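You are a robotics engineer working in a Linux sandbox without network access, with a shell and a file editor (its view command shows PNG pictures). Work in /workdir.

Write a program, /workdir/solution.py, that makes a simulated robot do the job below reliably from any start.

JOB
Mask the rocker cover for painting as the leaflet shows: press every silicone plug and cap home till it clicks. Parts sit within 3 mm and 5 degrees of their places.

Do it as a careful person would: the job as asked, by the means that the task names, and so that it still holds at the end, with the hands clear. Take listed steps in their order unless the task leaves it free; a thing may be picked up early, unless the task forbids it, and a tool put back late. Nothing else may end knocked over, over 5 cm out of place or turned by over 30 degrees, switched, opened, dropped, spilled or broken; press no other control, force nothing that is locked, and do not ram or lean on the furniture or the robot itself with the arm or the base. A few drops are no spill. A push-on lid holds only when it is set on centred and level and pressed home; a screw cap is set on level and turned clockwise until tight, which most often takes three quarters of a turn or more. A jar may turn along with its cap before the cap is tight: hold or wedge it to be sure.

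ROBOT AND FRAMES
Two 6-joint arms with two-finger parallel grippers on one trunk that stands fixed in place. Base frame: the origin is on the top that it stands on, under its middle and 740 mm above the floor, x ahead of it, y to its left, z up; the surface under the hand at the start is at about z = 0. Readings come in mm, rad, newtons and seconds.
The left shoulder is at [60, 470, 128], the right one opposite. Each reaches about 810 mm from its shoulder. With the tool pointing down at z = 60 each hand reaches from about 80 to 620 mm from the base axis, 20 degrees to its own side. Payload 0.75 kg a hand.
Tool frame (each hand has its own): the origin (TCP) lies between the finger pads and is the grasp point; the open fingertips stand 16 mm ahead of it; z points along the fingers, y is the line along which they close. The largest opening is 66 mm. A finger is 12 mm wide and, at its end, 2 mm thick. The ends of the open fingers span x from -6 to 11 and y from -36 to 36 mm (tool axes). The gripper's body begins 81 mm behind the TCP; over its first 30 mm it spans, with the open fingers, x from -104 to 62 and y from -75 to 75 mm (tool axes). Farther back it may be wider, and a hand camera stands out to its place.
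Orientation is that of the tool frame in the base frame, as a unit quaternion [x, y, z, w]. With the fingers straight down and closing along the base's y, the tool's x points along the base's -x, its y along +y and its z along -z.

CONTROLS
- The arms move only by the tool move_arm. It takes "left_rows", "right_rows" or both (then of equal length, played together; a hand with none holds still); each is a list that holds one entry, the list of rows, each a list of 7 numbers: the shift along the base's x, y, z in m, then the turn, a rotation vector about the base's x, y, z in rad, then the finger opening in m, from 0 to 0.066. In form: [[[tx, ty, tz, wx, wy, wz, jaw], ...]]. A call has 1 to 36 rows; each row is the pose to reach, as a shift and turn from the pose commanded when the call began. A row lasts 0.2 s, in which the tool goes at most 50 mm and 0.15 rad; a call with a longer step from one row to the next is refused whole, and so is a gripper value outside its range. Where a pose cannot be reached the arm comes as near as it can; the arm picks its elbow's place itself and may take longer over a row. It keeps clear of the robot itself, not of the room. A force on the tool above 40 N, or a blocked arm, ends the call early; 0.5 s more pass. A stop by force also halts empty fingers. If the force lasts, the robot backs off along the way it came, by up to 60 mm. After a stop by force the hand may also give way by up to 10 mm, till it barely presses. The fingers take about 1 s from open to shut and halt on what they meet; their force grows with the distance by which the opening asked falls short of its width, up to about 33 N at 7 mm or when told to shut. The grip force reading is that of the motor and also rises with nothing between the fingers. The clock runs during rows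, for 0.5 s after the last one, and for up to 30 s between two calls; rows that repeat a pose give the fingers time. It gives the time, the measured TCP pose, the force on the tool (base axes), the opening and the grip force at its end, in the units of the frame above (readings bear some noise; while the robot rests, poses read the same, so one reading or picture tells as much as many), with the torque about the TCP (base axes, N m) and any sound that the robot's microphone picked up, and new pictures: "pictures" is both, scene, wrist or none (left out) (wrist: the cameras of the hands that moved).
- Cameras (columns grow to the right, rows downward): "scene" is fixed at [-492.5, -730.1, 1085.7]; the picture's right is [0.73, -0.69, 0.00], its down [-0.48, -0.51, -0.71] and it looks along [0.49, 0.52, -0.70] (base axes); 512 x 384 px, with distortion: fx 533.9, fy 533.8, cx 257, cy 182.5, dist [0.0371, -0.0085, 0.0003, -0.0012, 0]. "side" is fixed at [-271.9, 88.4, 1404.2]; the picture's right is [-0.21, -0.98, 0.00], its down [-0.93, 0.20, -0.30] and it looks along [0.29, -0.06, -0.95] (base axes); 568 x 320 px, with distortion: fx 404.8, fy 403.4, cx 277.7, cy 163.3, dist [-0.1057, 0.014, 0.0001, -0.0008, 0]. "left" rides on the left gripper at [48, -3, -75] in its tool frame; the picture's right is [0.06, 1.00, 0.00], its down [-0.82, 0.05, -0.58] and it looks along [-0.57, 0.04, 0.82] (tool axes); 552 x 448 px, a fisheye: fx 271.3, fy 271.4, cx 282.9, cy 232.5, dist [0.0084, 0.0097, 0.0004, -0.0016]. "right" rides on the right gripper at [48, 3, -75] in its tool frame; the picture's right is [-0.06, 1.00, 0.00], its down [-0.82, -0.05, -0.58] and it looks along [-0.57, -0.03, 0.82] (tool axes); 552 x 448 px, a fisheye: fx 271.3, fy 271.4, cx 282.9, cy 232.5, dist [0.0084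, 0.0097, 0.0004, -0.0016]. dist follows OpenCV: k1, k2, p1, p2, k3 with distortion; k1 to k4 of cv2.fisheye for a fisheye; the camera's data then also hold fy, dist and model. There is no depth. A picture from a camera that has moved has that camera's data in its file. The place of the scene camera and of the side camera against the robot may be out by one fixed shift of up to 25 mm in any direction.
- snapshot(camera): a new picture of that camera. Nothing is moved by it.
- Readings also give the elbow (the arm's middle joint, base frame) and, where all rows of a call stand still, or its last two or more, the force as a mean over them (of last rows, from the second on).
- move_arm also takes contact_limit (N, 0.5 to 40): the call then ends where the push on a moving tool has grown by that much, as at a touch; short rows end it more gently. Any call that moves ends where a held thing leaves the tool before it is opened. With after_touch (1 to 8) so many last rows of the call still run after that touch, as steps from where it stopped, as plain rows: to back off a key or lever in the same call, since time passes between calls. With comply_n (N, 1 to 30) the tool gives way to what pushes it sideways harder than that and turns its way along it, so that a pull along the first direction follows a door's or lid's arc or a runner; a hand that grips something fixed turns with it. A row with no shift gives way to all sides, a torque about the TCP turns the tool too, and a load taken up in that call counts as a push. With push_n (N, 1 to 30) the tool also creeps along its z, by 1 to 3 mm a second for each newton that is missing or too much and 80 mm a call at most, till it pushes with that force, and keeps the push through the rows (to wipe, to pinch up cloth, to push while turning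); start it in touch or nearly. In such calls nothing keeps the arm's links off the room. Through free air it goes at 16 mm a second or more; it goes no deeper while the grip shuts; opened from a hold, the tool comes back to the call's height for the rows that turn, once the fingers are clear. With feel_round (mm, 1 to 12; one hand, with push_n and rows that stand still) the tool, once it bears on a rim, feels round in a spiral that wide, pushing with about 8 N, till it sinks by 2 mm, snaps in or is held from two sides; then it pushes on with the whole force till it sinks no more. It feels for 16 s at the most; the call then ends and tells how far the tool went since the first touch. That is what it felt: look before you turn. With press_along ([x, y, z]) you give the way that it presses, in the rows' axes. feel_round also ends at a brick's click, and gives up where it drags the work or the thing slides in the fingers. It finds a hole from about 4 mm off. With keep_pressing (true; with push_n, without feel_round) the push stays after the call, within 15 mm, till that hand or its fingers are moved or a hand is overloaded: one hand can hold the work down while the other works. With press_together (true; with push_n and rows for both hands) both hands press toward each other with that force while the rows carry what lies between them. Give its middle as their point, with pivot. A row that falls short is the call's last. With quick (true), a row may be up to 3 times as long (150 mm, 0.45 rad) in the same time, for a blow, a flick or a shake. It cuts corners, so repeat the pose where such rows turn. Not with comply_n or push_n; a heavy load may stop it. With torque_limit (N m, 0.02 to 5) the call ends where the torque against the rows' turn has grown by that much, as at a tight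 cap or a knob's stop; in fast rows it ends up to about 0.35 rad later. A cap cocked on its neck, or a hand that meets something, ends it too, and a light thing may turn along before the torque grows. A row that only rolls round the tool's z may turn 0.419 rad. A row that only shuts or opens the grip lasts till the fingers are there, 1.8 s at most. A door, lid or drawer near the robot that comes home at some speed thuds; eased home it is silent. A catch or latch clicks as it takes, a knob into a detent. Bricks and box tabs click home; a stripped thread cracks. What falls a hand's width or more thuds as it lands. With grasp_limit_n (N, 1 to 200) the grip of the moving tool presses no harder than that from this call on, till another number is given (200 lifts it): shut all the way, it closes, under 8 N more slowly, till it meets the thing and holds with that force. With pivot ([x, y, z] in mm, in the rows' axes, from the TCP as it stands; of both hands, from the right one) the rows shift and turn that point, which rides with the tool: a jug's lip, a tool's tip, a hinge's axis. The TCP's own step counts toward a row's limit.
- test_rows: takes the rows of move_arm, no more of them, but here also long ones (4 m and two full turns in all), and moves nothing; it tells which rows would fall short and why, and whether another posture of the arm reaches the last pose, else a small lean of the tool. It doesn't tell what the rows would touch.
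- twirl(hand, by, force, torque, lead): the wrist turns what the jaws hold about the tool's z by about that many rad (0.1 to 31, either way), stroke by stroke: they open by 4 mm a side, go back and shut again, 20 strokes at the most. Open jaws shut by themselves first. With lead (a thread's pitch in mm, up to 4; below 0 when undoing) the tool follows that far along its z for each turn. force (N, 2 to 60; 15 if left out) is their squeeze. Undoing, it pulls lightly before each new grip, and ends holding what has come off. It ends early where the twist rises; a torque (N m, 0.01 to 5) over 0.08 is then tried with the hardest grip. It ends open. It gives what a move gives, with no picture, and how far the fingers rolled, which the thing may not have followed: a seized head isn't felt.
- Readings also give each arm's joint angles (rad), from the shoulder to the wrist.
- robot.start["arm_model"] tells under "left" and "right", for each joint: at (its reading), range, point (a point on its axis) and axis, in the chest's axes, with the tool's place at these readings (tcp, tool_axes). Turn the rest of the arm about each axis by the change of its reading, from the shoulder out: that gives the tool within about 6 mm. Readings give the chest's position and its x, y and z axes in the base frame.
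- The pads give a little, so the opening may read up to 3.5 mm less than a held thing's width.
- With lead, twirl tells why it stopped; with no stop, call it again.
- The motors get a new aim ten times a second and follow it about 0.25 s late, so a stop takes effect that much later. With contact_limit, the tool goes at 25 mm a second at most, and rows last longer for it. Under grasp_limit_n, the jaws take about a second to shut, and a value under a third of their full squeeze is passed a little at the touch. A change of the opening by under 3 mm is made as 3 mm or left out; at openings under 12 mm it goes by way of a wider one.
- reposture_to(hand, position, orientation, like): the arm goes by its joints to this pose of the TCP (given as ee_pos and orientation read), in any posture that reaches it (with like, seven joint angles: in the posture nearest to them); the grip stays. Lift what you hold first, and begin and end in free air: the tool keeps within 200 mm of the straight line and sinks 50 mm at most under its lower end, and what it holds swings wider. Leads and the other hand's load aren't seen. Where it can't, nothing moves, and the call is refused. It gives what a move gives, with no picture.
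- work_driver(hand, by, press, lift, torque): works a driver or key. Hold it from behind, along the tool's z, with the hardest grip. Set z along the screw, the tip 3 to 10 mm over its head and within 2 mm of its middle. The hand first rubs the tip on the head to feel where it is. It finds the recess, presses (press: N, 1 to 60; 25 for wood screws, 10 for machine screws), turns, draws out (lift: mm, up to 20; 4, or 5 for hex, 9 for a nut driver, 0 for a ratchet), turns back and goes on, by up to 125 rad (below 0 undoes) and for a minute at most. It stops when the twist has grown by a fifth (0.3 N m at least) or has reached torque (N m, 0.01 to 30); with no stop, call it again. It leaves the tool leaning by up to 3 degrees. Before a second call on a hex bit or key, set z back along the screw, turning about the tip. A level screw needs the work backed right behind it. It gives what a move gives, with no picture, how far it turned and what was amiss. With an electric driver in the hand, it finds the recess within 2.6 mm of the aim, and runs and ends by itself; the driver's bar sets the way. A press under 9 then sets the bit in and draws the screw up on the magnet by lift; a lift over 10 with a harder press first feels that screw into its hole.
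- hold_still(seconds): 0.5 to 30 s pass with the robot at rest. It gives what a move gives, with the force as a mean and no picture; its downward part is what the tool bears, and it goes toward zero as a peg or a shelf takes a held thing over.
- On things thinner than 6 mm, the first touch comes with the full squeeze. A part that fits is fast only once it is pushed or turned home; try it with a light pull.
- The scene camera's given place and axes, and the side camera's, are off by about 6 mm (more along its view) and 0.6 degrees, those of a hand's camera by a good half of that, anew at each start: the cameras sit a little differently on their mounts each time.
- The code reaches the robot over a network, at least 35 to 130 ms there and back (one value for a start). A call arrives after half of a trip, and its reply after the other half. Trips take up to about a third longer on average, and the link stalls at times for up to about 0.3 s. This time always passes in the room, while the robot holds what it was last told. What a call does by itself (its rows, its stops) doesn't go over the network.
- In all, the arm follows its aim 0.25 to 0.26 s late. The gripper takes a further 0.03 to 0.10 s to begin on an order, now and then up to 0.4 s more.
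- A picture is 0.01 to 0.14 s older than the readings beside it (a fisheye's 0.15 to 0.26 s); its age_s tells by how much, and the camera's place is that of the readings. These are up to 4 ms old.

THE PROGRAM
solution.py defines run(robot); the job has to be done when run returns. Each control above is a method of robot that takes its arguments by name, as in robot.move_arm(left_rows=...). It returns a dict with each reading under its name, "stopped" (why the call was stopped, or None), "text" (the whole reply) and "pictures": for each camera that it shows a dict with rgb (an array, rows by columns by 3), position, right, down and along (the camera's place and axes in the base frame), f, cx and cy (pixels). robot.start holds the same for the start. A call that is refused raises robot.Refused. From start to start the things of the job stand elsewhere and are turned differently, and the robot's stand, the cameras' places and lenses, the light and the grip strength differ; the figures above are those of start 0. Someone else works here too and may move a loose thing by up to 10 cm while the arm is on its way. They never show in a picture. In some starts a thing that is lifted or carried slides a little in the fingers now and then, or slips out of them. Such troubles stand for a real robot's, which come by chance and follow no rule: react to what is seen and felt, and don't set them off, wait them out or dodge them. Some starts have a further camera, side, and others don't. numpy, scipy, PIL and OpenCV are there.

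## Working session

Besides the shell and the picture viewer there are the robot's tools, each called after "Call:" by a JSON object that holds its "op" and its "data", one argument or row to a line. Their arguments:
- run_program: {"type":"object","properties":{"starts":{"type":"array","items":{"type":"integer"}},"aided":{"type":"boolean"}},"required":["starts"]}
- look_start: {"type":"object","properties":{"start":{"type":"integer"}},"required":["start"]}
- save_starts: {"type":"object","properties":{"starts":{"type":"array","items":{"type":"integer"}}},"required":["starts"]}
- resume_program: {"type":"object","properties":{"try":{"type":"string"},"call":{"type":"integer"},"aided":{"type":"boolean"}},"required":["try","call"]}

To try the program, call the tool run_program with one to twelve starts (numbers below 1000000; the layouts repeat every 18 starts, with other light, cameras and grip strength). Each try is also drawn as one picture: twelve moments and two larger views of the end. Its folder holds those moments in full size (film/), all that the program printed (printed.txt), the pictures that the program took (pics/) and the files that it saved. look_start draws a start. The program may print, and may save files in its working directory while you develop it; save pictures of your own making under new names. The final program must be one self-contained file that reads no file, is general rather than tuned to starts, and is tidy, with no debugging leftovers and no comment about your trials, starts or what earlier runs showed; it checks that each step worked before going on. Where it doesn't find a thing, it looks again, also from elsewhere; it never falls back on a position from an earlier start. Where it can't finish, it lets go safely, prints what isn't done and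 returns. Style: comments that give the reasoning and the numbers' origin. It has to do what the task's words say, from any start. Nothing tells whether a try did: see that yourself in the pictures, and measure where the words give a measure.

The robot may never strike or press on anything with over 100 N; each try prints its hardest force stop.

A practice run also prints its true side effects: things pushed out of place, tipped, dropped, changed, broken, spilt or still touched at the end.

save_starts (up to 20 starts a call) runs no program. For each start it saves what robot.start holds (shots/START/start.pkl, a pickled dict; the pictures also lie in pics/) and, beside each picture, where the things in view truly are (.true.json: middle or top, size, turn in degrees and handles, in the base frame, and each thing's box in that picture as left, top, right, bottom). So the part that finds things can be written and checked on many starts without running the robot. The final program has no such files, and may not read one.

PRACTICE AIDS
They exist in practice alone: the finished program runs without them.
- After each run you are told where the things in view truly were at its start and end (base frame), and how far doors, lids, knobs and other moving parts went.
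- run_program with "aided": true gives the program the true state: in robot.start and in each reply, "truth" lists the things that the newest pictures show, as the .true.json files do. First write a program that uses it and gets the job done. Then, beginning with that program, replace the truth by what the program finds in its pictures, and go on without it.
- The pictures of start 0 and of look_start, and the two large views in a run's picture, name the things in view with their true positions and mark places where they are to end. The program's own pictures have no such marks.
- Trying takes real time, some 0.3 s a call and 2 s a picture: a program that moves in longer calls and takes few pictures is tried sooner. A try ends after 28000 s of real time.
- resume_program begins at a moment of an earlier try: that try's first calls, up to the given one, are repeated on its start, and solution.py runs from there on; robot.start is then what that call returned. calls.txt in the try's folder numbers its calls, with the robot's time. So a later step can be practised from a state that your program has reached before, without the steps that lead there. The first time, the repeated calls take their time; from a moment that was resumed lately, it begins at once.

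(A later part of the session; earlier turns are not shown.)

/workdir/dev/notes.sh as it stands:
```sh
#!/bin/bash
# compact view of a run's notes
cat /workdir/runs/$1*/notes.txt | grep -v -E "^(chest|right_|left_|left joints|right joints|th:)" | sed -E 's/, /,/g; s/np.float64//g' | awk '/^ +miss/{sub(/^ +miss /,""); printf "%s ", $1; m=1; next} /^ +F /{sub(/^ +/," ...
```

```bash
cd /workdir; cat src/l_job.py
```

```text
# Pushes in N.  Parts click at 7 to 19; at about that, the grip begins to slide down a plug's taper.
GRIPPED_PUSHES = [(force, 0, 0) for force in (6, 10, 13, 16, 19)]
BARE_PUSHES = ([(force, 0, 0) for force in (3, 3, 7, 10, 13, 16, 19)]
               + [(16, 2 * np.cos(2.5 * k), 2 * np.sin(2.5 * k)) for k in range(5) for _ in range(2)])


@dataclass
class Plan:
    """How an arm is to take a part that is meant for a place.  If `taker` is set, the part
    cannot be seated from that hold and is first laid down so that this arm can take it."""
    cost: float
    arm: Arm
    part: Part
    place: tuple
    taker: Arm
    R: np.ndarray
    p: np.ndarray
    jaw: float
    way: np.ndarray                # postures from that pose up into the open


class Job(Workshop):
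    def __init__(self, robot):
        super().__init__(robot)
        self.plan = None           # the plan that is being followed
        self.hold = None           # its part, in the tool's frame, while that is in the fingers
        self.upset = False         # whether a step has broken off

    def open_places(self, kind):
        return [xy for xy in kind.places if (kind, xy) not in self.filled]

    def home_of(self, kind, xy):
        """Where the tip of a seated part is."""
        return self.cover.R @ np.r_[xy, kind.z_home] + self.cover.p

    def seated(self, kind, xy):
        return Part(kind, self.home_of(kind, xy) + kind.length / 2 * UP, UP)

    def at_hand(self, kind):
        """The loose parts of a kind, without those that have defeated every try."""
        return [part for part in self.loose if part.kind is kind and part.failures < 6]

    # -- finding parts again ------------------------------------------------
    def look_round(self, around, radius, count):
        arm = self.nearest_arm(around)
        self.park(self.other(arm))
        cells = np.r_[around[:2], 15.0] + np.concatenate([circle((0, 0, 0), r * radius, 10) for r in (0.15, 0.5, 0.85)])
        cells[:, 2] += np.minimum(Terrain(self.cover.solids()).height(cells), DECK[2])
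        views = self.survey(arm, cells, count, 130 + 0.4 * radius, 200 + 0.4 * radius)
        LOG_BOARDS(self, views)
        self.take_stock(views, around, radius)

    def search(self, kind):
        """Looks for a part of this kind: where one went missing, and then all over the bench."""
        spots = [(x, y, 0) for x in (-70, 110) for y in (-390, -210, 0, 210, 390)] + [(260, -330, 0), (260, 330, 0)]
        last = self.missed_at.get(kind, self.boards[kind.cap].p)
        for spot in [last, *sorted(np.array(spots, float), key=lambda spot: np.linalg.norm(spot - last))]:
            LOG_NOTE("search", spot)
            try:
                self.look_round(spot, 140, 5)
            except Trouble:
                self.rise(self.nearest_arm(spot))
            if self.at_hand(kind):
                return
        raise Defeat(f"no {kind.name} is to be found")

    def look_into(self, cap):
        """Tells a cap's open end from its closed one, by a close look at either."""
        arm = self.nearest_arm(cap.centre)
        self.park(self.other(arm))
        terrain, screens = self.terrain(arm), self.terrain(arm, [part for part in self.loose if part is not cap])
        th, eyes, shown = viewpoints(arm, terrain, cap.centre[None], 105, 170, self.random)
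        facing = unit(eyes - cap.centre) @ cap.axis
        free = np.where(facing > 0, *(in_sight(screens, eyes, cap.at(h)[None])[:, 0] for h in (cap.kind.length, 0)))
        merit = 3 * np.abs(facing) * free * shown[:, 0] * 120 / np.linalg.norm(eyes - cap.centre, axis=1)
        view = self.look(arm, th, merit, terrain)
        seen = fit_part(cap, [view], 5.0, (2.0, 0.1))
        is_open = end_in_view(seen, view) if seen.support > 0.5 else None
        if is_open is None:
            self.give_over(arm, cap, arm.th)
        else:
            cap.end_seen = True
            if is_open == (cap.axis @ (view.p - cap.centre) > 0):
                cap.axis = -cap.axis

    def give_over(self, arm, part, th):
        """A part was not as expected: has another look, and will try another posture."""
        LOG_NOTE("give over")
        part.failures += 1
        arm.setbacks.append(th)
        self.rise(arm)
        self.look_round(part.centre, 120, 4)

    # -- taking a part ------------------------------------------------------
    def plans(self, arm, part, terrain, tables):
        """For each place, this arm's best way to get the part there."""
        room = self.room(arm, without=part)
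        cost, R, p, jaw, slant = grasps(arm, part, room)
        # Laying it down and taking it again costs as much as three tight spots.
        detour = 3 + 2 * part.relaid + 3 * resting_leans(part.kind, part.axis @ R).min(1)
        for xy, table in tables.items():
            onward = {taker: table[taker].min() + HANDOVER * (taker is not arm) for taker in self.arms}
            taker = min(onward, key=onward.get)
            direct, indirect = cost_at(slant, table[arm]), detour + onward[taker]
            total = cost + np.minimum(direct, indirect) + part.failures
            for k in np.argsort(total)[:16]:
                if total[k] < 50 and (way := way_up(arm, terrain, R[k], p[k])) is not None:
                    yield Plan(total[k], arm, part, xy, None if direct[k] < indirect[k] else taker, R[k], p[k], jaw[k], way)
                    break

    def choose(self, kind):
        """Shares the places out among the parts, so that the hard places get the handy
        parts, and begins with the easiest pair, which makes room for the others.
        A part that has been left on the cover comes first."""
        parts, places = self.at_hand(kind), self.open_places(kind)
        rooms = {arm: self.room(arm) for arm in self.arms}
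        tables = {xy: {arm: seating_costs(arm, kind, self.home_of(kind, xy), rooms[arm]) for arm in self.arms} for xy in places}
        costs, best = np.full((len(parts), len(places)), 99.0), {}
        for (i, part), arm in itertools.product(enumerate(parts), self.arms):
            if np.linalg.norm(part.centre - arm.calibration.shoulder()) < REACH:
                for plan in self.plans(arm, part, rooms[arm].cluttered, tables):
                    pair = i, places.index(plan.place)
                    if plan.cost < costs[pair]:
                        costs[pair], best[pair] = plan.cost, plan
        LOG_COSTS(costs)
        pairs = ([pair for pair in best if parts[pair[0]].centre[2] > DECK[2]]
                 or [pair for pair in zip(*linear_sum_assignment(costs)) if pair in best])
        return best[min(pairs, key=lambda pair: costs[pair])] if pairs else None

    def pick(self, plan):
        arm, part, way = plan.arm, plan.part, plan.way
        self.park(self.other(arm))
        arm.jaw_aim = JAW_OPEN
        self.travel(arm, way[-1], picture=True)
        # This view counts as exact: the part is wanted where this arm, errors and all, finds it.
        view = self.view(arm)
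        view.covariance = np.zeros((6, 6))
        seen = fit_part(part, [view], 5.0, (1.5, 0.07))
        others = [other for other in [*self.loose, *self.filled.values()] if other is not part]
        intruding = strangers(view, others + [seen], part.centre, 60)
        LOG_PICK(plan, view, seen, intruding)
        LOG_BOARDS(self, [view])
        if seen.support < 0.45 or np.linalg.norm(seen.centre - part.centre) > 5 or intruding > 60 * (1 + part.failures):
            return self.give_over(arm, part, way[0])
        swing = about(2, np.cross(part.axis, seen.axis)[2])
        R, p = swing @ plan.R, seen.centre + swing @ (plan.p - part.centre)
        arm.jaw_aim = plan.jaw
        steps = arm.calibration.tool(way)[1] - plan.p + p
        arm.move(arm.line(R, steps[-1]))
        hover = steps[min(2 + int(part.kind.r_top / 10), len(steps) - 1)]      # the fingertips just clear of it
        if not (arm.can_reach(arm.line(R, p)) and arm.reach(R, hover) and arm.reach(R, p, tolerance=1.2, step=4.0)):
            return self.give_over(arm, part, way[0])
        arm.grip(0, GENTLE_GRIP if part.kind.cap else FULL_GRIP)
        hold = hold_of(seen, *arm.pose())
        hold.centre[1] = 0                 # the fingers have centred it
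        LOG_NOTE("jaw", arm.jaw, plan.jaw)
        if not 0.55 * (plan.jaw - 9) < arm.jaw < plan.jaw - 2:
            arm.grip(plan.jaw)
            return self.give_over(arm, part, way[0])
        self.loose.remove(part)
        self.plan, self.hold = plan, hold
        self.rise(arm)

    def lay_down(self):
        """Lays the held part on a bare spot, turned so that it can be taken and seated from there."""
        arm, taker, hold, kind = self.plan.arm, self.plan.taker, self.hold, self.hold.kind
        self.park(self.other(arm))
        room, takers_room = self.room(arm), self.room(taker)
        table = seating_costs(taker, kind, self.home_of(kind, self.plan.place), takers_room)
        cost, R, p = layings(arm, taker, hold, room, self.random)
        options = []
        for k in np.argsort(cost)[:30 if taker is arm else 90]:
            way = way_up(arm, room.cluttered, R[k], p[k]) if np.isfinite(cost[k]) else None
            if way is not None:
                laid = at_rest(hold.moved(R[k], p[k]), room.firm, 0.4, 12)
                again, *_, slant = grasps(taker, laid, takers_room)
                onward = (again + np.minimum(cost_at(slant, table), 5 + table.min())).min()
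                options.append((cost[k] + min(onward, 20), k, way, laid))
        if not options:
            self.plan.taker = arm
            raise Trouble(f"there is no room to lay the {kind.name} down")
        total, k, way, laid = min(options, key=lambda option: option[0])
        LOG_NOTE("lay", taker.side, cost[k], total, laid.centre, laid.axis)
        self.travel(arm, way[-1], room.cluttered)
        for height in (30, 8, 0):
            arm.move(arm.line(R[k], p[k] + height * UP), step=8)
        self.let_go(replace(laid, relaid=laid.relaid + 1))

    def let_go(self, part):
        """Opens the fingers, leaving the part about there, and sees how it has come to rest."""
        arm = self.plan.arm
        arm.grip(arm.jaw + LET_GO + 2)
        self.hold = None
        self.loose.append(part)
        self.rise(arm)
        self.look_round(part.centre, 50, 3)

    # -- seating it ---------------------------------------------------------
    def stand_over(self, arm, hold, home):
        """Brings the held part over its place, and the other hand's camera to watch it there."""
        watcher, kind = self.other(arm), hold.kind
        room = self.room(arm)
        screens = Terrain(self.fixed_solids() + [part.outline() for part in self.filled.values()])
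        cost, R, p = seatings(arm, hold, home, room)
        mouth = home + (kind.z_mouth - kind.z_home + 3) * UP
        options = []
        for k in np.argsort(cost)[[0, 1, 2, 4, 7, 11, 16]]:
            way = way_up(arm, room.cluttered, R[k], p[k]) if cost[k] < min(cost.min() + 1.5, 7) else None
            if way is not None:
                terrain = self.terrain(watcher, postures=[way[0], way[-1]])
                over = p[k] + mouth - home
                th, merit = watch_postures(watcher, terrain, screens, R[k], over, mouth,
                                           over + R[k] @ arm.calibration.mount[1], self.random)
                options.append((cost[k] - np.max(merit - 0.1 * strain(watcher, th), initial=-9), k, way, terrain, th, merit))
        if not options:
            return False
        total, k, way, terrain, th, merit = min(options, key=lambda option: option[0])
        LOG_NOTE("over", arm.side, cost[k], merit.max(initial=0), np.degrees([np.arctan2(-hold.axis[0], -hold.axis[2]), HEADINGS[k]]), way[0][2])
        self.park(watcher)
        self.travel(arm, way[-1], room.cluttered, picture=True)
        self.go_to_best(watcher, th, merit, terrain)
        return True

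    def measure(self, arm, hold):
        """The held part as both hands' cameras see it, with their poses taken from the cover itself.
        Put into the tool's frame by the joint readings, it takes up whatever error these still have."""
        R, p = arm.pose()
        views = [self.view(arm), self.view(self.other(arm))]
        views[1].hide_hand(R, p, arm.jaw)
        tracked = [track_cover(view, self.cover, self.filled, least=0.35) is not None for view in views]
        # The fingers hide too much of it to tell its tilt well, so that is held to what it
        # was, unless another fits much better: then the part has slipped.
        best = fit_part(hold.moved(R, p), views, 6.0, (4.0, 0.02))
        for slip in (0, 0.35, -0.35, 0.7, -0.7) if best.support < 0.55 else ():
            guess = hold.moved(about(1, slip), PAD - about(1, slip) @ PAD).moved(R, p)
            fit = fit_part(guess, views, 8.0, (8.0, 0.15))
            best = fit if fit.support > best.support + 0.12 else best
        LOG_HELD(self, arm, hold, views, best, self.home_of(hold.kind, self.plan.place))
        if not any(tracked) or best.support < 0.3:
            self.cover.found = False
            self.other(arm).setbacks.append(self.other(arm).th)
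            raise Trouble(f"the {hold.kind.name} and its place are not to be seen together")
        return hold_of(best, R, p)

    def start_in(self, arm, home):
        """Lines the held part up and lowers it some way into its bore or over its pin.
        These take it from 2 mm off; a try that stops on the rim is made again."""
        depth, bumps = self.hold.kind.z_mouth - self.hold.kind.z_home, 0
        for attempt in range(12):
            hold = self.hold = self.measure(arm, self.hold)
            (R, p), tip = arm.pose(), hold.at(0)
            off, tilt = R @ tip + p - home, np.cross(R @ hold.axis, UP)
            if np.linalg.norm(tilt) > 0.15:        # it has slipped: the hand must stand otherwise
                return False
            if np.linalg.norm(off[:2]) < 0.8 + 0.07 * attempt and off[2] < depth + 7 and np.linalg.norm(tilt) < 0.05:
                way = arm.line(R, home - R @ tip + (depth - 10) * UP)
                arm.move(way, step=2.5)
                LOG_PRESS(arm, -1, R, home - R @ tip, tip)
                if -arm.miss(R, home - R @ tip, tip)[2] < depth - 4:
                    return True
                arm.play([arm.th], way[-1])
                arm.move(arm.line(R, arm.pose()[1] + 5 * UP))
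                bumps += 1
                if bumps == 4:
                    self.hold.end_seen = False
                    break
            else:
                R = turn(tilt) @ R if np.linalg.norm(tilt) > 0.025 else R
                gap = 3.5 if np.linalg.norm(off[:2]) < 6 else 12
                arm.reach(R, home - R @ tip + (depth + gap) * UP, tip, tolerance=0.6)
        arm.setbacks.append(arm.th)
        return False

    def seat(self):
        arm, kind, xy = self.plan.arm, self.hold.kind, self.plan.place
        home = self.home_of(kind, xy)
        self.hold.tries += 1
        in_doubt = kind.cap and not self.hold.end_seen        # it may be upside down
        if in_doubt or self.hold.tries % 4 == 0 or not self.stand_over(arm, self.hold, home):
            self.plan.taker = arm
            return
        arm.clicked = False
        if not self.start_in(arm, home):
            return self.rise(arm)
        R, tip = arm.pose()[0], self.hold.at(0)
        if kind.cap:                       # once the pin fills it, a cap can be gripped hard
            arm.move(arm.line(R, home - R @ tip + UP), step=2.5)
            arm.grip(0)
            if arm.jaw < 1.7 * kind.r_top:     # it gives, so the pin is not in it
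                arm.grip(0, GENTLE_GRIP)
                self.hold.end_seen = False
                return self.rise(arm)
        arm.press(R, home - R @ tip, tip, GRIPPED_PUSHES)
        LOG_NOTE("CLICK" if arm.clicked else "NOCLICK", kind.name, xy)
        if not arm.clicked:
            return self.let_go(replace(self.hold, centre=self.seated(kind, xy).centre + 1.5 * UP, axis=UP, tamps=0))
        self.filled[kind, xy], self.hold = self.seated(kind, xy), None
        arm.grip(2 * kind.r_top + LET_GO)
        self.rise(arm)
        self.park(self.other(arm))

    def half_seated(self, kind):
        """A part that stands in or on an open place of its kind, and that place."""
        for part, xy in itertools.product(self.at_hand(kind), self.open_places(kind)):
            off = part.centre - self.seated(kind, xy).centre
            if np.linalg.norm(off[:2]) < 5 and off[2] < 9 and abs(part.axis[2]) > 0.9 and part.tamps < 3:
                return part, xy
        return None

    def tamp(self, part, xy):
        """Pushes a part home with the shut fingertips, which cannot slide along it as a grip does.
        A plug can lean by 15 degrees in its bore but clicks only within 5, so its top is
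        first drawn over the bore's middle, and then stirred round that."""
        part.tamps += 1
        top, R = self.seated(part.kind, xy).at(part.kind.length), hand_axes(HEADINGS, 0.2)
        p = top - R @ FINGERTIP
        costs = {arm: self.room(arm, without=part).awkwardness(arm, R, p, 0.0, 0.0) for arm in self.arms}
        arm = min(costs, key=lambda arm: costs[arm].min())
        R, p = R[costs[arm].argmin()], p[costs[arm].argmin()]
        self.park(self.other(arm))
        way = way_up(arm, self.terrain(arm), R, p)
        if way is None:
            raise Trouble(f"the fingertips cannot get at the {part.kind.name}")
        arm.jaw_aim = 0
        self.travel(arm, way[-1], picture=True)
        view = self.view(arm)
        if track_cover(view, self.cover, self.filled, least=0.35) is None:
            self.cover.found = False
            raise Trouble("the cover is not where it was")
        # Where the camera finds the fingertips, put into the tool's frame by the joint readings.
        (R_mount, p_mount), (R_read, p_read) = arm.calibration.camera_in_tool(), arm.pose()
        tip = R_read.T @ (view.p + view.R @ R_mount.T @ (FINGERTIP - p_mount) - p_read)
        seen = fit_part(part, [view], 3.0, (2.0, 0.15)).at(part.kind.length)
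        seen = view.on_plane(view.project(seen), max(top[2], part.at(part.kind.length)[2]))
        upright = (top - seen)[:2]
        pushes = [(force, *upright + shift) for force, *shift in BARE_PUSHES]
        arm.clicked = False
        LOG_NOTE("tamp", upright, part.centre, part.axis)
        borne = arm.reach(R, seen + 5 * UP - R @ tip, tip) and arm.press(R, np.r_[seen[:2], top[2]] - R @ tip, tip, pushes)
        LOG_NOTE("TAMP CLICK" if arm.clicked else "TAMP NOCLICK", part.kind.name, xy, part.tamps, tip - FINGERTIP)
        # What stays upright at that height, however it is pushed and stirred, has clicked unheard.
        if arm.clicked or (borne and part.tamps == 3 and np.linalg.norm(upright) < 1.3 and seen[2] < top[2] + 1):
            self.loose.remove(part)
            self.filled[part.kind, xy] = self.seated(part.kind, xy)
        else:
            arm.setbacks.append(arm.th)
        self.rise(arm)
        if part in self.loose:
            self.look_round(part.centre, 50, 3)

    # -- the whole of it ----------------------------------------------------
    def recover(self):
        """Gets the hands clear after a step has broken off, and notes a part that has fallen."""
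        if self.hold is not None and not self.plan.arm.holding():
            fallen, self.hold = self.hold.moved(*self.plan.arm.pose()), None
            self.missed_at[fallen.kind] = fallen.centre
            self.to_check.append(fallen.centre)
            LOG_NOTE("FALLEN", fallen.centre)
        for arm in self.arms:
            self.rise(arm)
        if not self.cover.found:
            self.find_cover_again(next(arm for arm in self.arms if not arm.holding()))

    def step(self, kind):
        if self.upset or (self.hold is not None and not self.plan.arm.holding()):
            self.recover()
            self.upset = False
        elif self.hold is not None:
            self.lay_down() if self.plan.taker else self.seat()
        elif self.to_check:
            self.look_round(self.to_check.pop(), 130, 5)
        elif not self.at_hand(kind):
            self.search(kind)
        elif half_seated := self.half_seated(kind):
            self.tamp(*half_seated)
        elif kind.cap and not all(cap.end_seen for cap in self.at_hand(kind)):
            self.look_into(next(cap for cap in self.at_hand(kind) if not cap.end_seen))
        elif plan := self.choose(kind):
            self.pick(plan)
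        else:
            for part in self.at_hand(kind):
                part.failures += 2
                self.to_check.append(part.centre)

    def fill(self, kind):
        for _ in range(15 * len(kind.places) + 15):
            if not self.open_places(kind):
                return
            try:
                self.step(kind)
            except SURPRISES as surprise:
                print(f"Trying again: {surprise}.")
                self.upset = True
        raise Defeat(f"a {kind.name} would not go home")

    def inspect(self):
        """Looks the cover over, and opens again each place whose part is in none of the pictures."""
        arm = self.nearest_arm(self.cover.p)
        self.park(self.other(arm))
        tops = np.array([part.at(part.kind.length) for part in self.filled.values()])
        views = self.survey(arm, tops, 3)
        views = [view for view in views if track_cover(view, self.cover, self.filled, least=0.35) is not None]
        for (place, part), top in zip(list(self.filled.items()), tops):
            face = circle(top, 0.6 * part.kind.r_top)
            shares = [(view.sample(view.colours, view.project(face)) == KINDS.index(part.kind) + 1).mean()
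                      for view in views if view.shows(face).all()]
            LOG_NOTE("inspect", part.kind.name, np.array(shares))
            if len(shares) >= 2 and max(shares) < 0.1 and not any(
                    fit_part(part, [view], 2.0, (1.0, 0.03)).support > 0.3 for view in views):
                del self.filled[place]

    def clear_away(self):
        """Lays down what is still held, and takes both hands up and out of the way."""
        for _ in range(4):
            try:
                self.recover()
                if self.hold is not None:
                    self.plan.taker = self.plan.arm
                    self.lay_down()
                for arm in self.arms:
                    arm.jaw_aim = JAW_OPEN
                    self.park(arm)
                return
            except SURPRISES as surprise:
                print(f"Trying again: {surprise}.")


def run(robot):
    job = Job(robot)
    try:
        job.start()
        for _ in range(2):
            for kind in KINDS:
                job.fill(kind)
            job.persist(job.inspect)
            if len(job.filled) == len(PLACES):
                break
    except (Defeat, *SURPRISES) as defeat:
        print(f"Giving up: {defeat}.")
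    if job.cover.found:
        job.clear_away()
    for kind in KINDS:
        if job.open_places(kind):
            print(f"Not done: {len(job.open_places(kind))} of {len(kind.places)} of the {kind.name}s.")
```

```bash
cd /workdir; cat dev/xl.py dev/e17.py dev/mk.sh dev/lib2.py dev/sub.py dev/ev.sh dev/q6.py dev/q4.py; ls runs 2>/dev/null | tail; ls
```

```text
import pickle,time,os,traceback
np.set_printoptions(precision=2,suppress=True,linewidth=190)
LOG=[]; EV=[]; D=np.pi/180; QUIET=False
def LOG_VIEW(v): v.truth=v.arm.reply.get('truth'); v.t=v.arm.reply['t']; v.index=len(LOG); v.R0,v.p0=v.R,v.p; LOG.append(v)
def fm(a): return np.round(np.asarray(a,float),1).tolist()
def LOG_NOTE(*a): print('   ',*[x if isinstance(x,str) else np.round(np.asarray(x,float),2) for x in a])
def LOG_FIND(*a): pass
def LOG_COSTS(c): print('  costs',fm(c))
def LOG_END(cap,view,sign,d,u): EV.append(('end',view.index,cap.kind.name,cap.centre,cap.axis,sign,d,u)); print('  end',cap.kind.name[:3],'v%d sup %.2f sign %d facing %.2f dark %.2f uneven %.2f'%(view.index,cap.support,sign,abs(cap.axis@unit(view.p-cap.centre)),d,u))
def LOG_PICK(plan,view,seen,st):
    P=plan.part; EV.append(('pick',view.index,P.kind.name,seen.centre,seen.axis))
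    print('PICK',P.kind.name[:3],'t%.0f v%d cost %.1f'%(view.t,view.index,plan.cost),fm(P.centre),'az%.2f'%P.axis[2],'->',plan.place,plan.arm.side[0],plan.taker.side[0] if plan.taker else '-','lean %.0f'%(np.arcsin(-plan.R[2,0])/D),'sup %.2f'%seen.support,'d',fm(seen.centre-P.centre),'str %.0f'%st)
def LOG_MISS(arm,R,p,point=PAD): print('      miss',fm(arm.miss(R,p,point)),'%.1f'%(np.linalg.norm(turn_between(R,arm.pose()[0]))/D))
def LOG_HELD(W,arm,hold,views,fit,home):
    R,p=arm.pose(); g=hold.moved(R,p); EV.append(('held',[v.index for v in views],hold.kind.name,g.centre,g.axis,fit.centre,fit.axis,home,None,[(k.name,xy) for k,xy in W.filled]))
    print('  held v%d'%views[0].index,[getattr(v,'cover_fit',None) for v in views],'sup',np.round(fit.supports,2),'tip',fm(fit.at(0)-home),'tilt',fm(fit.axis[:2]/D),'chg',fm(fit.at(0)-g.at(0)),fm((fit.axis-g.axis)[:2]/D))
def LOG_PRESS(arm,f,R,p,point): print('      F',f,fm(-arm.miss(R,p,point)),fm(arm.reply[arm.side+'_ft_force']),'%.1f'%arm.jaw,arm.reply['stopped'] or '','SNAP' if 'snap' in arm.reply['text'] else '')
def LOG_BOARDS(W,views):
    o=[]
    for b in W.boards+[W.leaflet]:
        sc,n=b.match(views,b.p[None],np.array([b.yaw]),2.0); o.append('%.0f/%d'%(sc[0],n[0]))
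    print('  boards',' '.join(o))
def LOG_PRESSED(W,arm,hold,home,clicked):
    if not clicked: W.measure(arm,hold,home)
def LOG_SEATED(W,views,seen,seated,clicked):
    EV.append(('seated',[v.index for v in views],seen.kind.name,seen.centre,seen.axis))
    print('  SEATED' if clicked else '  NOCLICK','v%d'%views[0].index,[getattr(v,'cover_fit',None) for v in views],np.round(seen.supports,2),fm(seen.centre-seated.centre),fm(seen.axis[:2]/D),'cover',fm(views[1].p-views[1].p0))
def xdump(robot,W):
    keep=lambda v:{k:x for k,x in v.__dict__.items() if k not in('arm','smooth','warmth','colours','contours')}|{'side':v.arm.side}
    pickle.dump(dict(start=robot.start,log=[keep(v) for v in LOG],ev=EV,moves=MOVES,cal={A.side:A.calibration.__dict__|{'linkage':None} for A in W.arms}),open('log.pkl','wb'))
MOVES=[]
class Spy:
    def __init__(s,r): s.r=r; s.start=r.start; s.Refused=r.Refused; s.snapshot=r.snapshot
    def test_rows(s,**k):
        o=s.r.test_rows(**k)
        if 'every row is in reach' not in o['text']: print('TEST',o['text'][:400])
        return o
    def move_arm(s,**k):
        o=s.r.move_arm(**k); MOVES.append((k,{a:b for a,b in o.items() if a not in('pictures','truth')}))
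        if o['stopped'] or 'out of reach' in o['text'] or 'leant' in o['text'] or ('heard' in o['text'] and 'snap' not in o['text']): print('  !!',o['stopped'],[l for l in o['text'].split('\n') if 'heard' in l or 'reach' in l or 'leant' in l])
        return o
real_run=run; JOBS=[]; _init=Job.__init__
def _i(s,r): _init(s,r); JOBS.append(s)
Job.__init__=_i
_start=Job.start
def _s(W): _start(W); print('stock',[(p.kind.name[:3],round(p.support,2)) for p in W.loose],'wall',W.arms[0].wall_y)
Job.start=_s
def run(robot):
    t0=time.time(); import sys; out=sys.stdout; sys.stdout=open('notes.txt','w',buffering=1); err=''
    try: real_run(Spy(robot))
    except Exception as e: err=repr(e); traceback.print_exc(file=sys.stdout)
    finally: xdump(robot,JOBS[0])
    sys.stdout=out; print(len(JOBS[0].filled),round(time.time()-t0),err)
#!/bin/bash
cd /workdir; cat src/[a-y]_*.py dev/xl.py dev/$1.py > solution.py
import glob,pickle,sys,time,types
for _f in sorted(glob.glob('/workdir/src/[a-y]_*.py'))+['/workdir/dev/xl.py']: exec(compile(open(_f).read(),_f,'exec'))
from mont import mont
_s=open('/workdir/dev/lib.py').read(); exec(_s[_s.index('def mkview'):_s.index('import time,types')])
KN={k.name:k for k in KINDS}
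RUNS=[f'018_start{s}' for s in (18,20,22,25,27,31,35)]
def offline(run,stock=True):
    P,V=load(run); W=Job(types.SimpleNamespace(start=P['start']))
    for A in W.arms:
        lk=A.linkage; A.calibration.__dict__.update(P['cal'][A.side]); A.calibration.linkage=lk; A.th=lk.angles(*W.home(A))
    for A,v0 in zip(W.arms,(V[1],V[0])): A.gains=white_balance(v0)
    for v in V: v.arm=W.arms[v.side=='right']; v.gains=v.arm.gains; v.contours={}; v.covariance=v.__dict__.get('covariance',CALIBRATED)
    n=max(i for i,v in enumerate(V[:45]) if all(u.side=='right' for u in V[i-9:i+1]) and i>12)+1 if len(V)>45 else len(V)
    W.views=V[:n]; W.corner=make_corner((400,W.arms[0].calibration.shoulder()[1]+110)); W.ev=P.get('ev')
    for b in W.boards: W.locate(b,W.views,(40,40),0.3)
    W.locate(W.leaflet,W.views,(70,150),0.3); W.corner.locate([V[1]],(90,120),0); W.arms[0].wall_y=W.corner.p[1]
    if stock:
        for s,sd in (('left',1),('right',-1)): W.take_stock([v for v in W.views if v.side==s][-7:],np.array([20,sd*300.,15]),300)
    W.surveyed=True
    return W,V
def sub(path,*pairs):
    path='/workdir/'+path; s=open(path).read()
    for a,b in pairs:
        assert s.count(a)==1,(path,a,s.count(a))
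        s=s.replace(a,b)
    open(path,'w').write(s)
#!/bin/bash
/workdir/dev/notes.sh $1 ${2:-150} | grep -E "PICK|CLICK|give over|FALLEN|Trying|!!|search|^ +cover|Traceback|lay |TEST|Giving|Not done|Error|File|^stock" | sed -E 's/^ +//; s/; the commanded pose is now the measured one//; s/ (well|thread|filler|stub|stud) (plug|cap)//' | awk '/^CLICK/{printf " => ok"; next} {printf "\n%s",$0}'; echo
from lib2 import *
W,V=offline('039_start82',False); A=W.arms[0]; b=W.boards[0]; print(b.p,b.yaw,A.calibration.shoulder())
for c,ax in (([-33.7,362.2,5.8],[-0.96,0.25,0.14]),([-41,358,5.8],[-0.95,0.28,0.14])):
  W.loose=[]; W.take_stock(V[94:98] if c[0]<-40 else V[11:18],np.array(c),40); part=W.loose[0]; print(part.centre,part.axis)
  p0=b.p.copy()
  for sh in (0,8,15,22):
    b.p=p0-[0,sh,0]; room=W.room(A,without=part); cost,R,p,jaw,slant=grasps(A,part,room); k=cost.argmin()
    print(sh,'cost %.1f'%cost[k],'n<+1',(cost<cost[k]+1).sum(),'y',fm(R[k][:,1]),'z',fm(R[k][:,2]),'pad',fm(p[k]+R[k]@PAD-part.centre),'jaw %.0f'%jaw[k],np.round(A.calibration.angles(R[k],p[k]),2))
  b.p=p0
from lib2 import *
ims=[]
for run in sys.argv[1:]:
    P,V=load(run); cover=make_cover()
    G={s:white_balance(V[i]) for s,i in (('right',0),('left',1))}
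    last=None
    for e in P['ev']:
        if e[0]!='held': continue
        filled={(KN[k],xy):None for k,xy in e[9]}
        for j,i in enumerate(e[1]):
            v=V[i]; f=getattr(v,'cover_fit',None)
            if f is None or f[0]<max(20,0.35*f[1]):
                d=[fm(V[k].p-V[k].p0) for k in e[1]]
                print(run,i,'holder' if j==0 else 'watcher',e[2][:3],f,d)
                if last is None or i>last+6:
                    im=v.rgb.copy(); pts=cover_edges(v.p0,filled)[0]; dots(im,v.project(pts,v.R0,v.p0),(255,0,255),1); cv2.putText(im,f'{run[4:]} {i}',(5,20),0,0.6,(255,0,0),2); ims.append(im)
                last=i
mont(ims[:12],'/workdir/v/a.png',3,0.95)
032_start70
033_start70
034_start70
035_start70
036_start70
037_start70
038_start70
039_start73
039_start82
039_start88
dev
pics
runs
shots
solution.py
src
src_v1
src_v2
src_v3
src_v4
start0
v
```

```bash
cd /workdir; cp -r src src_v5; grep -n "TEST" -A3 runs/039_start88/notes.txt | cut -c1-420 | head -60; dev/ev.sh 039_start88 170
```

```text
147:TEST left hand would fall short: row 9 (row 9: the arm would meet the robot's body; short by 4.0 mm and 0.0 rad; no clear posture reaches the last pose from here; it does with the tool turned by [0.052, 0.192, -0.175] rad about the base axes)
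148-    give over
149-  boards 45/92 -2/11 12/21
150-  costs [[3.8, 2.5, 2.5], [3.8, 3.2, 3.2], [3.9, 3.2, 3.2]]
--
405:TEST right hand would fall short: row 5, 6 (row 5: the arm would meet the robot's body; short by 5.0 mm and 0.0 rad; no clear posture reaches the last pose from here; it does with the tool turned by [-0.227, 0.105, 0.105] rad about the base axes)
406-    give over
407-  boards 3/12 44/81 5/13
408-  costs [[3.2, 3.4, 3.1, 3.1], [3.3, 3.4, 3.1, 3.1], [3.8, 3.9, 3.7, 3.6], [4.4, 4.6, 4.3, 4.3]]
--
648:TEST right hand would fall short: row 7 (row 7: the arm would meet the robot's body; short by 11.0 mm and 0.0 rad; no clear posture reaches the last pose from here; it does with the tool turned by [-0.227, 0.105, 0.087] rad about the base axes)
649-    give over
650-  boards 0/0 44/78 -4/15
651-  costs [[6.3]]
--
654:TEST right hand would fall short: row 5, 6 (row 5: the arm would meet the robot's body; short by 12.0 mm and 0.0 rad; no clear posture reaches the last pose from here; it does with the tool turned by [-0.227, -0.105, 0.105] rad about the base axes)
655-    give over
656-  boards -1/16 45/84 -3/9
657-Giving up: a green stud cap would not go home.

stock [('yel',(0.84)),('red',(0.78)),('red',(0.81)),('red',(0.88)),('blu',(0.81)),('blu',(0.8)),('blu',(0.84)),('blu',(0.87)),('ora',(0.77)),('ora',(0.85)),('gre',(0.77))
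PICK yel t134 v28 cost 3.4 [-105.6,303.2,16.1] az0.15 -> (-44,120) l l lean 40 sup 0.86 d [0.7,-1.7,-0.1] str 0
lay left 0.06 0.27 [228.79 407.6   16.14] [0.66 0.74 0.15]
PICK yel t197 v32 cost 0.2 [224.3,407.1,16.1] az0.15 -> (-44,120) l - lean -45 sup 0.81 d [-0.4,0.2,-0.7] str 0 => ok
PICK red t256 v37 cost 0.1 [-54.2,247.5,27.8] az1.00 -> (0,0) l - lean 20 sup 0.79 d [0.0,0.4,0.4] str 0 => ok
PICK red t316 v44 cost 0.9 [36.9,372.8,12.1] az0.15 -> (0,-80) l - lean -25 sup 0.77 d [0.4,-0.3,-0.3] str 0 => ok
PICK red t376 v49 cost 3.1 [118.6,248.5,12.1] az0.15 -> (0,80) l l lean 15 sup 0.81 d [1.8,-0.4,-0.5] str 0
lay left 0.02 0.23 [158.2  382.88  12.06] [0.17 0.97 0.15]
PICK red t427 v53 cost 0.2 [158.1,385.0,12.1] az0.15 -> (0,80) l - lean -45 sup 0.83 d [-1.2,-0.7,-0.3] str 0 => ok
PICK blu t502 v64 cost 0.9 [89.2,342.3,16.9] az0.14 -> (0,-132) l - lean -35 sup 0.75 d [0.0,-0.6,-0.3] str 0 => ok
PICK blu t580 v73 cost 1.6 [-19.3,286.9,17.8] az0.14 -> (-48,-40) l - lean -40 sup 0.90 d [0.4,-0.4,-0.4] str 0
TEST left hand would fall short: row 9 (row 9: the arm would meet the robot's body; short by 4.0 mm and 0.0 rad; no clear posture reaches the last pose from here; it does
give over
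PICK blu t606 v78 cost 2.5 [-18.8,287.1,17.8] az0.14 -> (-48,40) l - lean 40 sup 0.87 d [1.0,-0.9,0.4] str 0
NOCLICK blue [-48.  40.]
Trying again: the fingertips cannot get at the blue.
Trying again: the fingertips cannot get at the blue.
Trying again: the fingertips cannot get at the blue.
PICK blu t683 v88 cost 1.3 [-47.8,40.9,60.1] az0.99 -> (-48,-40) l - lean 45 sup 0.54 d [0.1,-1.1,0.1] str 0
NOCLICK blue [-48. -40.]
Trying again: the fingertips cannot get at the blue.
Trying again: the fingertips cannot get at the blue.
Trying again: the fingertips cannot get at the blue.
PICK blu t772 v98 cost 1.3 [-48.1,-37.8,58.6] az0.97 -> (-48,40) l - lean 40 sup 0.53 d [-0.8,-1.0,1.1] str 0 => ok
PICK blu t833 v105 cost 3.2 [-57.5,352.6,17.8] az0.14 -> (-48,-40) l - lean -40 sup 0.87 d [0.0,-0.1,-0.5] str 0 => ok
PICK blu t891 v112 cost 3.8 [50.5,238.9,17.8] az0.14 -> (-48,-120) l l lean -10 sup 0.89 d [0.7,0.6,-0.5] str 0
lay left 0.04 1.07 [184.45 400.74   5.77] [-0.37 -0.92  0.14]
PICK blu t939 v116 cost 1.2 [184.4,399.6,5.8] az0.14 -> (-48,-120) l - lean -35 sup 0.76 d [0.1,0.4,-0.7] str 0
NOCLICK blue [ -48. -120.]
TAMP NOCLICK blue [ -48. -120.] 1.0 [ 1.44  1.77 -0.14]
TAMP NOCLICK blue [ -48. -120.] 2.0 [1.95 1.66 0.18]
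TAMP NOCLICK blue [ -48. -120.] 3.0 [ 0.82  1.25 -0.09]
PICK ora t1176 v137 cost 2.1 [73.7,-291.6,21.2] az0.00 -> (48,-85) r - lean -35 sup 0.86 d [0.6,-0.3,0.5] str 0 => ok
PICK ora t1227 v142 cost 4.3 [-22.2,-351.0,9.2] az0.00 -> (48,-130) r r lean -35 sup 0.90 d [0.3,-0.3,-0.7] str 0
lay right 0.01 0.39 [ 184.1  -368.56    9.17] [0.82 0.57 0.  ]
PICK ora t1273 v146 cost 0.4 [184.1,-367.4,9.2] az0.00 -> (48,-130) r - lean -40 sup 0.85 d [-0.8,-1.0,-1.2] str 0 => ok
PICK gre t1344 v157 cost 1.2 [-112.2,-273.5,7.0] az0.09 -> (50,122) r - lean -25 sup 0.90 d [0.6,0.4,-0.1] str 0
TEST right hand would fall short: row 5,6 (row 5: the arm would meet the robot's body; short by 5.0 mm and 0.0 rad; no clear posture reaches the last pose from here; it d
give over
PICK gre t1371 v162 cost 3.1 [112.5,-218.7,5.9] az0.00 -> (48,45) r r lean 5 sup 0.87 d [-0.1,0.6,-0.5] str 0
lay right 0.09 0.8 [ 242.36 -358.31    5.95] [0.61 0.79 0.  ]
PICK gre t1432 v166 cost 0.7 [247.0,-360.4,5.9] az0.00 -> (50,122) r - lean -40 sup 0.86 d [-0.8,0.1,-0.9] str 0 => ok
PICK gre t1503 v173 cost 3.1 [28.8,-240.1,17.9] az0.00 -> (48,45) r r lean 10 sup 0.89 d [-0.4,1.7,0.3] str 0
lay right 0.04 0.75 [ 227.71 -412.12    5.95] [0.5  0.86 0.  ]
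PICK gre t1557 v177 cost 0.7 [226.1,-413.7,5.9] az0.00 -> (48,45) r - lean -40 sup 0.86 d [-0.7,0.1,-0.8] str 0 => ok
PICK gre t1628 v186 cost 3.6 [15.8,-308.3,17.9] az0.00 -> (48,-35) r r lean 10 sup 0.89 d [-0.6,2.7,0.7] str 0
lay right 0.02 0.73 [ 210.99 -412.7     5.95] [0.96 0.27 0.  ]
PICK gre t1680 v190 cost 0.7 [208.7,-413.3,5.9] az0.00 -> (48,-35) r - lean -40 sup 0.85 d [-0.5,0.2,-0.7] str 0
Trying again: the green and its place are not to be seen together.
cover [0. 0. 0.] 0.0 [-6.92 42.  ]
!! stopped in row 20 (left hand): the force on the tool passed its limit at 40 N (the readings are from after the stop) []
Trying again: the left arm was held up: stopped in row 20 (left hand): the force on the tool passed its limit at 40 N (the readings are from after the stop); the commande
Trying again: the green and its place are not to be seen together.
cover [0. 0. 0.] 0.0 [-14.53  61.  ]
lay right 0.07 0.78 [ 206.42 -414.95    5.95] [ 1.   -0.01  0.  ]
PICK gre t1812 v204 cost 0.7 [205.5,-415.0,5.9] az0.00 -> (48,-35) r - lean -40 sup 0.89 d [-0.5,-0.0,-0.4] str 0
!! stopped in row 4 (left hand): the force on the tool passed its limit at 40 N (the readings are from after the stop) []
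Trying again: the left arm was held up: stopped in row 4 (left hand): the force on the tool passed its limit at 40 N (the readings are from after the stop); the commanded
Trying again: the green and its place are not to be seen together.
cover [0. 0. 0.] 0.0 [-8.49 35.  ]
Trying again: the green and its place are not to be seen together.
cover [0. 0. 0.] 0.0 [-6.3 43. ]
lay right 0.01 0.72 [ 202.16 -319.96    5.95] [1. 0. 0.]
PICK gre t1930 v218 cost 0.7 [198.5,-324.6,5.9] az0.00 -> (48,-35) r - lean -40 sup 0.86 d [-3.0,-0.2,-0.2] str 0
Trying again: the green and its place are not to be seen together.
cover [0. 0. 0.] 0.0 [-11.37  59.  ]
Trying again: the green and its place are not to be seen together.
cover [0. 0. 0.] 0.0 [-6.65 57.  ]
Trying again: the green and its place are not to be seen together.
cover [0. 0. 0.] 0.0 [-11.4  52. ]
lay right 0.04 0.75 [ 203.35 -427.06    5.95] [ 0.96 -0.28  0.  ]
PICK gre t2074 v237 cost 0.7 [202.2,-427.3,5.9] az0.00 -> (48,-35) r - lean -40 sup 0.90 d [-0.3,-0.1,-0.4] str 0
Trying again: the green and its place are not to be seen together.
cover [0. 0. 0.] 0.0 [-10.98  56.  ]
Trying again: the green and its place are not to be seen together.
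cover [0. 0. 0.] 0.0 [-4.68 55.  ]
Trying again: the green and its place are not to be seen together.
cover [0. 0. 0.] 0.0 [-9.73 49.  ]
lay right 0.08 0.79 [ 189.13 -419.96    5.95] [ 0.96 -0.28  0.  ]
PICK gre t2204 v256 cost 0.7 [187.6,-419.7,5.9] az0.00 -> (48,-35) r - lean -40 sup 0.87 d [-1.0,0.2,-0.4] str 0
Trying again: the green and its place are not to be seen together.
cover [0. 0. 0.] 0.0 [-6.43 51.  ]
Trying again: the green and its place are not to be seen together.
cover [0. 0. 0.] 0.0 [-5.73 65.  ]
Trying again: the green and its place are not to be seen together.
cover [0. 0. 0.] 0.0 [-9.9 56. ]
lay right 0.05 0.76 [ 201.3  -300.99    5.95] [1. 0. 0.]
PICK gre t2354 v275 cost 0.7 [201.6,-300.8,5.9] az0.00 -> (48,-35) r - lean -40 sup 0.87 d [-0.6,-0.1,-0.3] str 0
Trying again: the green and its place are not to be seen together.
cover [0. 0. 0.] 0.0 [-6.17 54.  ]
Trying again: the green and its place are not to be seen together.
cover [0. 0. 0.] 0.0 [ 8.73 59.  ]
Trying again: the green and its place are not to be seen together.
cover [0. 0. 0.] 0.0 [ 8.27 64.  ]
lay right 0.03 0.74 [ 206.49 -365.18    5.95] [ 0.96 -0.27  0.  ]
!! stopped in row 5 (right hand): the force on the tool passed its limit at 40 N (the readings are from after the stop) []
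Trying again: the right arm was held up: stopped in row 5 (right hand): the force on the tool passed its limit at 40 N (the readings are from after the stop); the command
lay right 0.03 0.74 [ 140.58 -428.69    5.95] [-0.37 -0.93  0.  ]
PICK gre t2504 v294 cost 0.7 [140.3,-429.1,5.9] az0.00 -> (48,-35) r - lean -40 sup 0.90 d [0.8,0.1,-0.4] str 0 => ok
PICK gre t2569 v301 cost 4.6 [-112.0,-273.2,5.9] az0.00 -> (4,134) r r lean 20 sup 0.89 d [-0.6,0.2,0.5] str 0
TEST right hand would fall short: row 7 (row 7: the arm would meet the robot's body; short by 11.0 mm and 0.0 rad; no clear posture reaches the last pose from here; it do
give over
PICK gre t2606 v306 cost 6.3 [-111.8,-273.2,5.9] az0.00 -> (4,134) r r lean 35 sup 0.86 d [-0.3,0.5,0.8] str 0
TEST right hand would fall short: row 5,6 (row 5: the arm would meet the robot's body; short by 12.0 mm and 0.0 rad; no clear posture reaches the last pose from here; it 
give over
Giving up: a green would not go home.
Not done: 1 of 4 of the greens.
```

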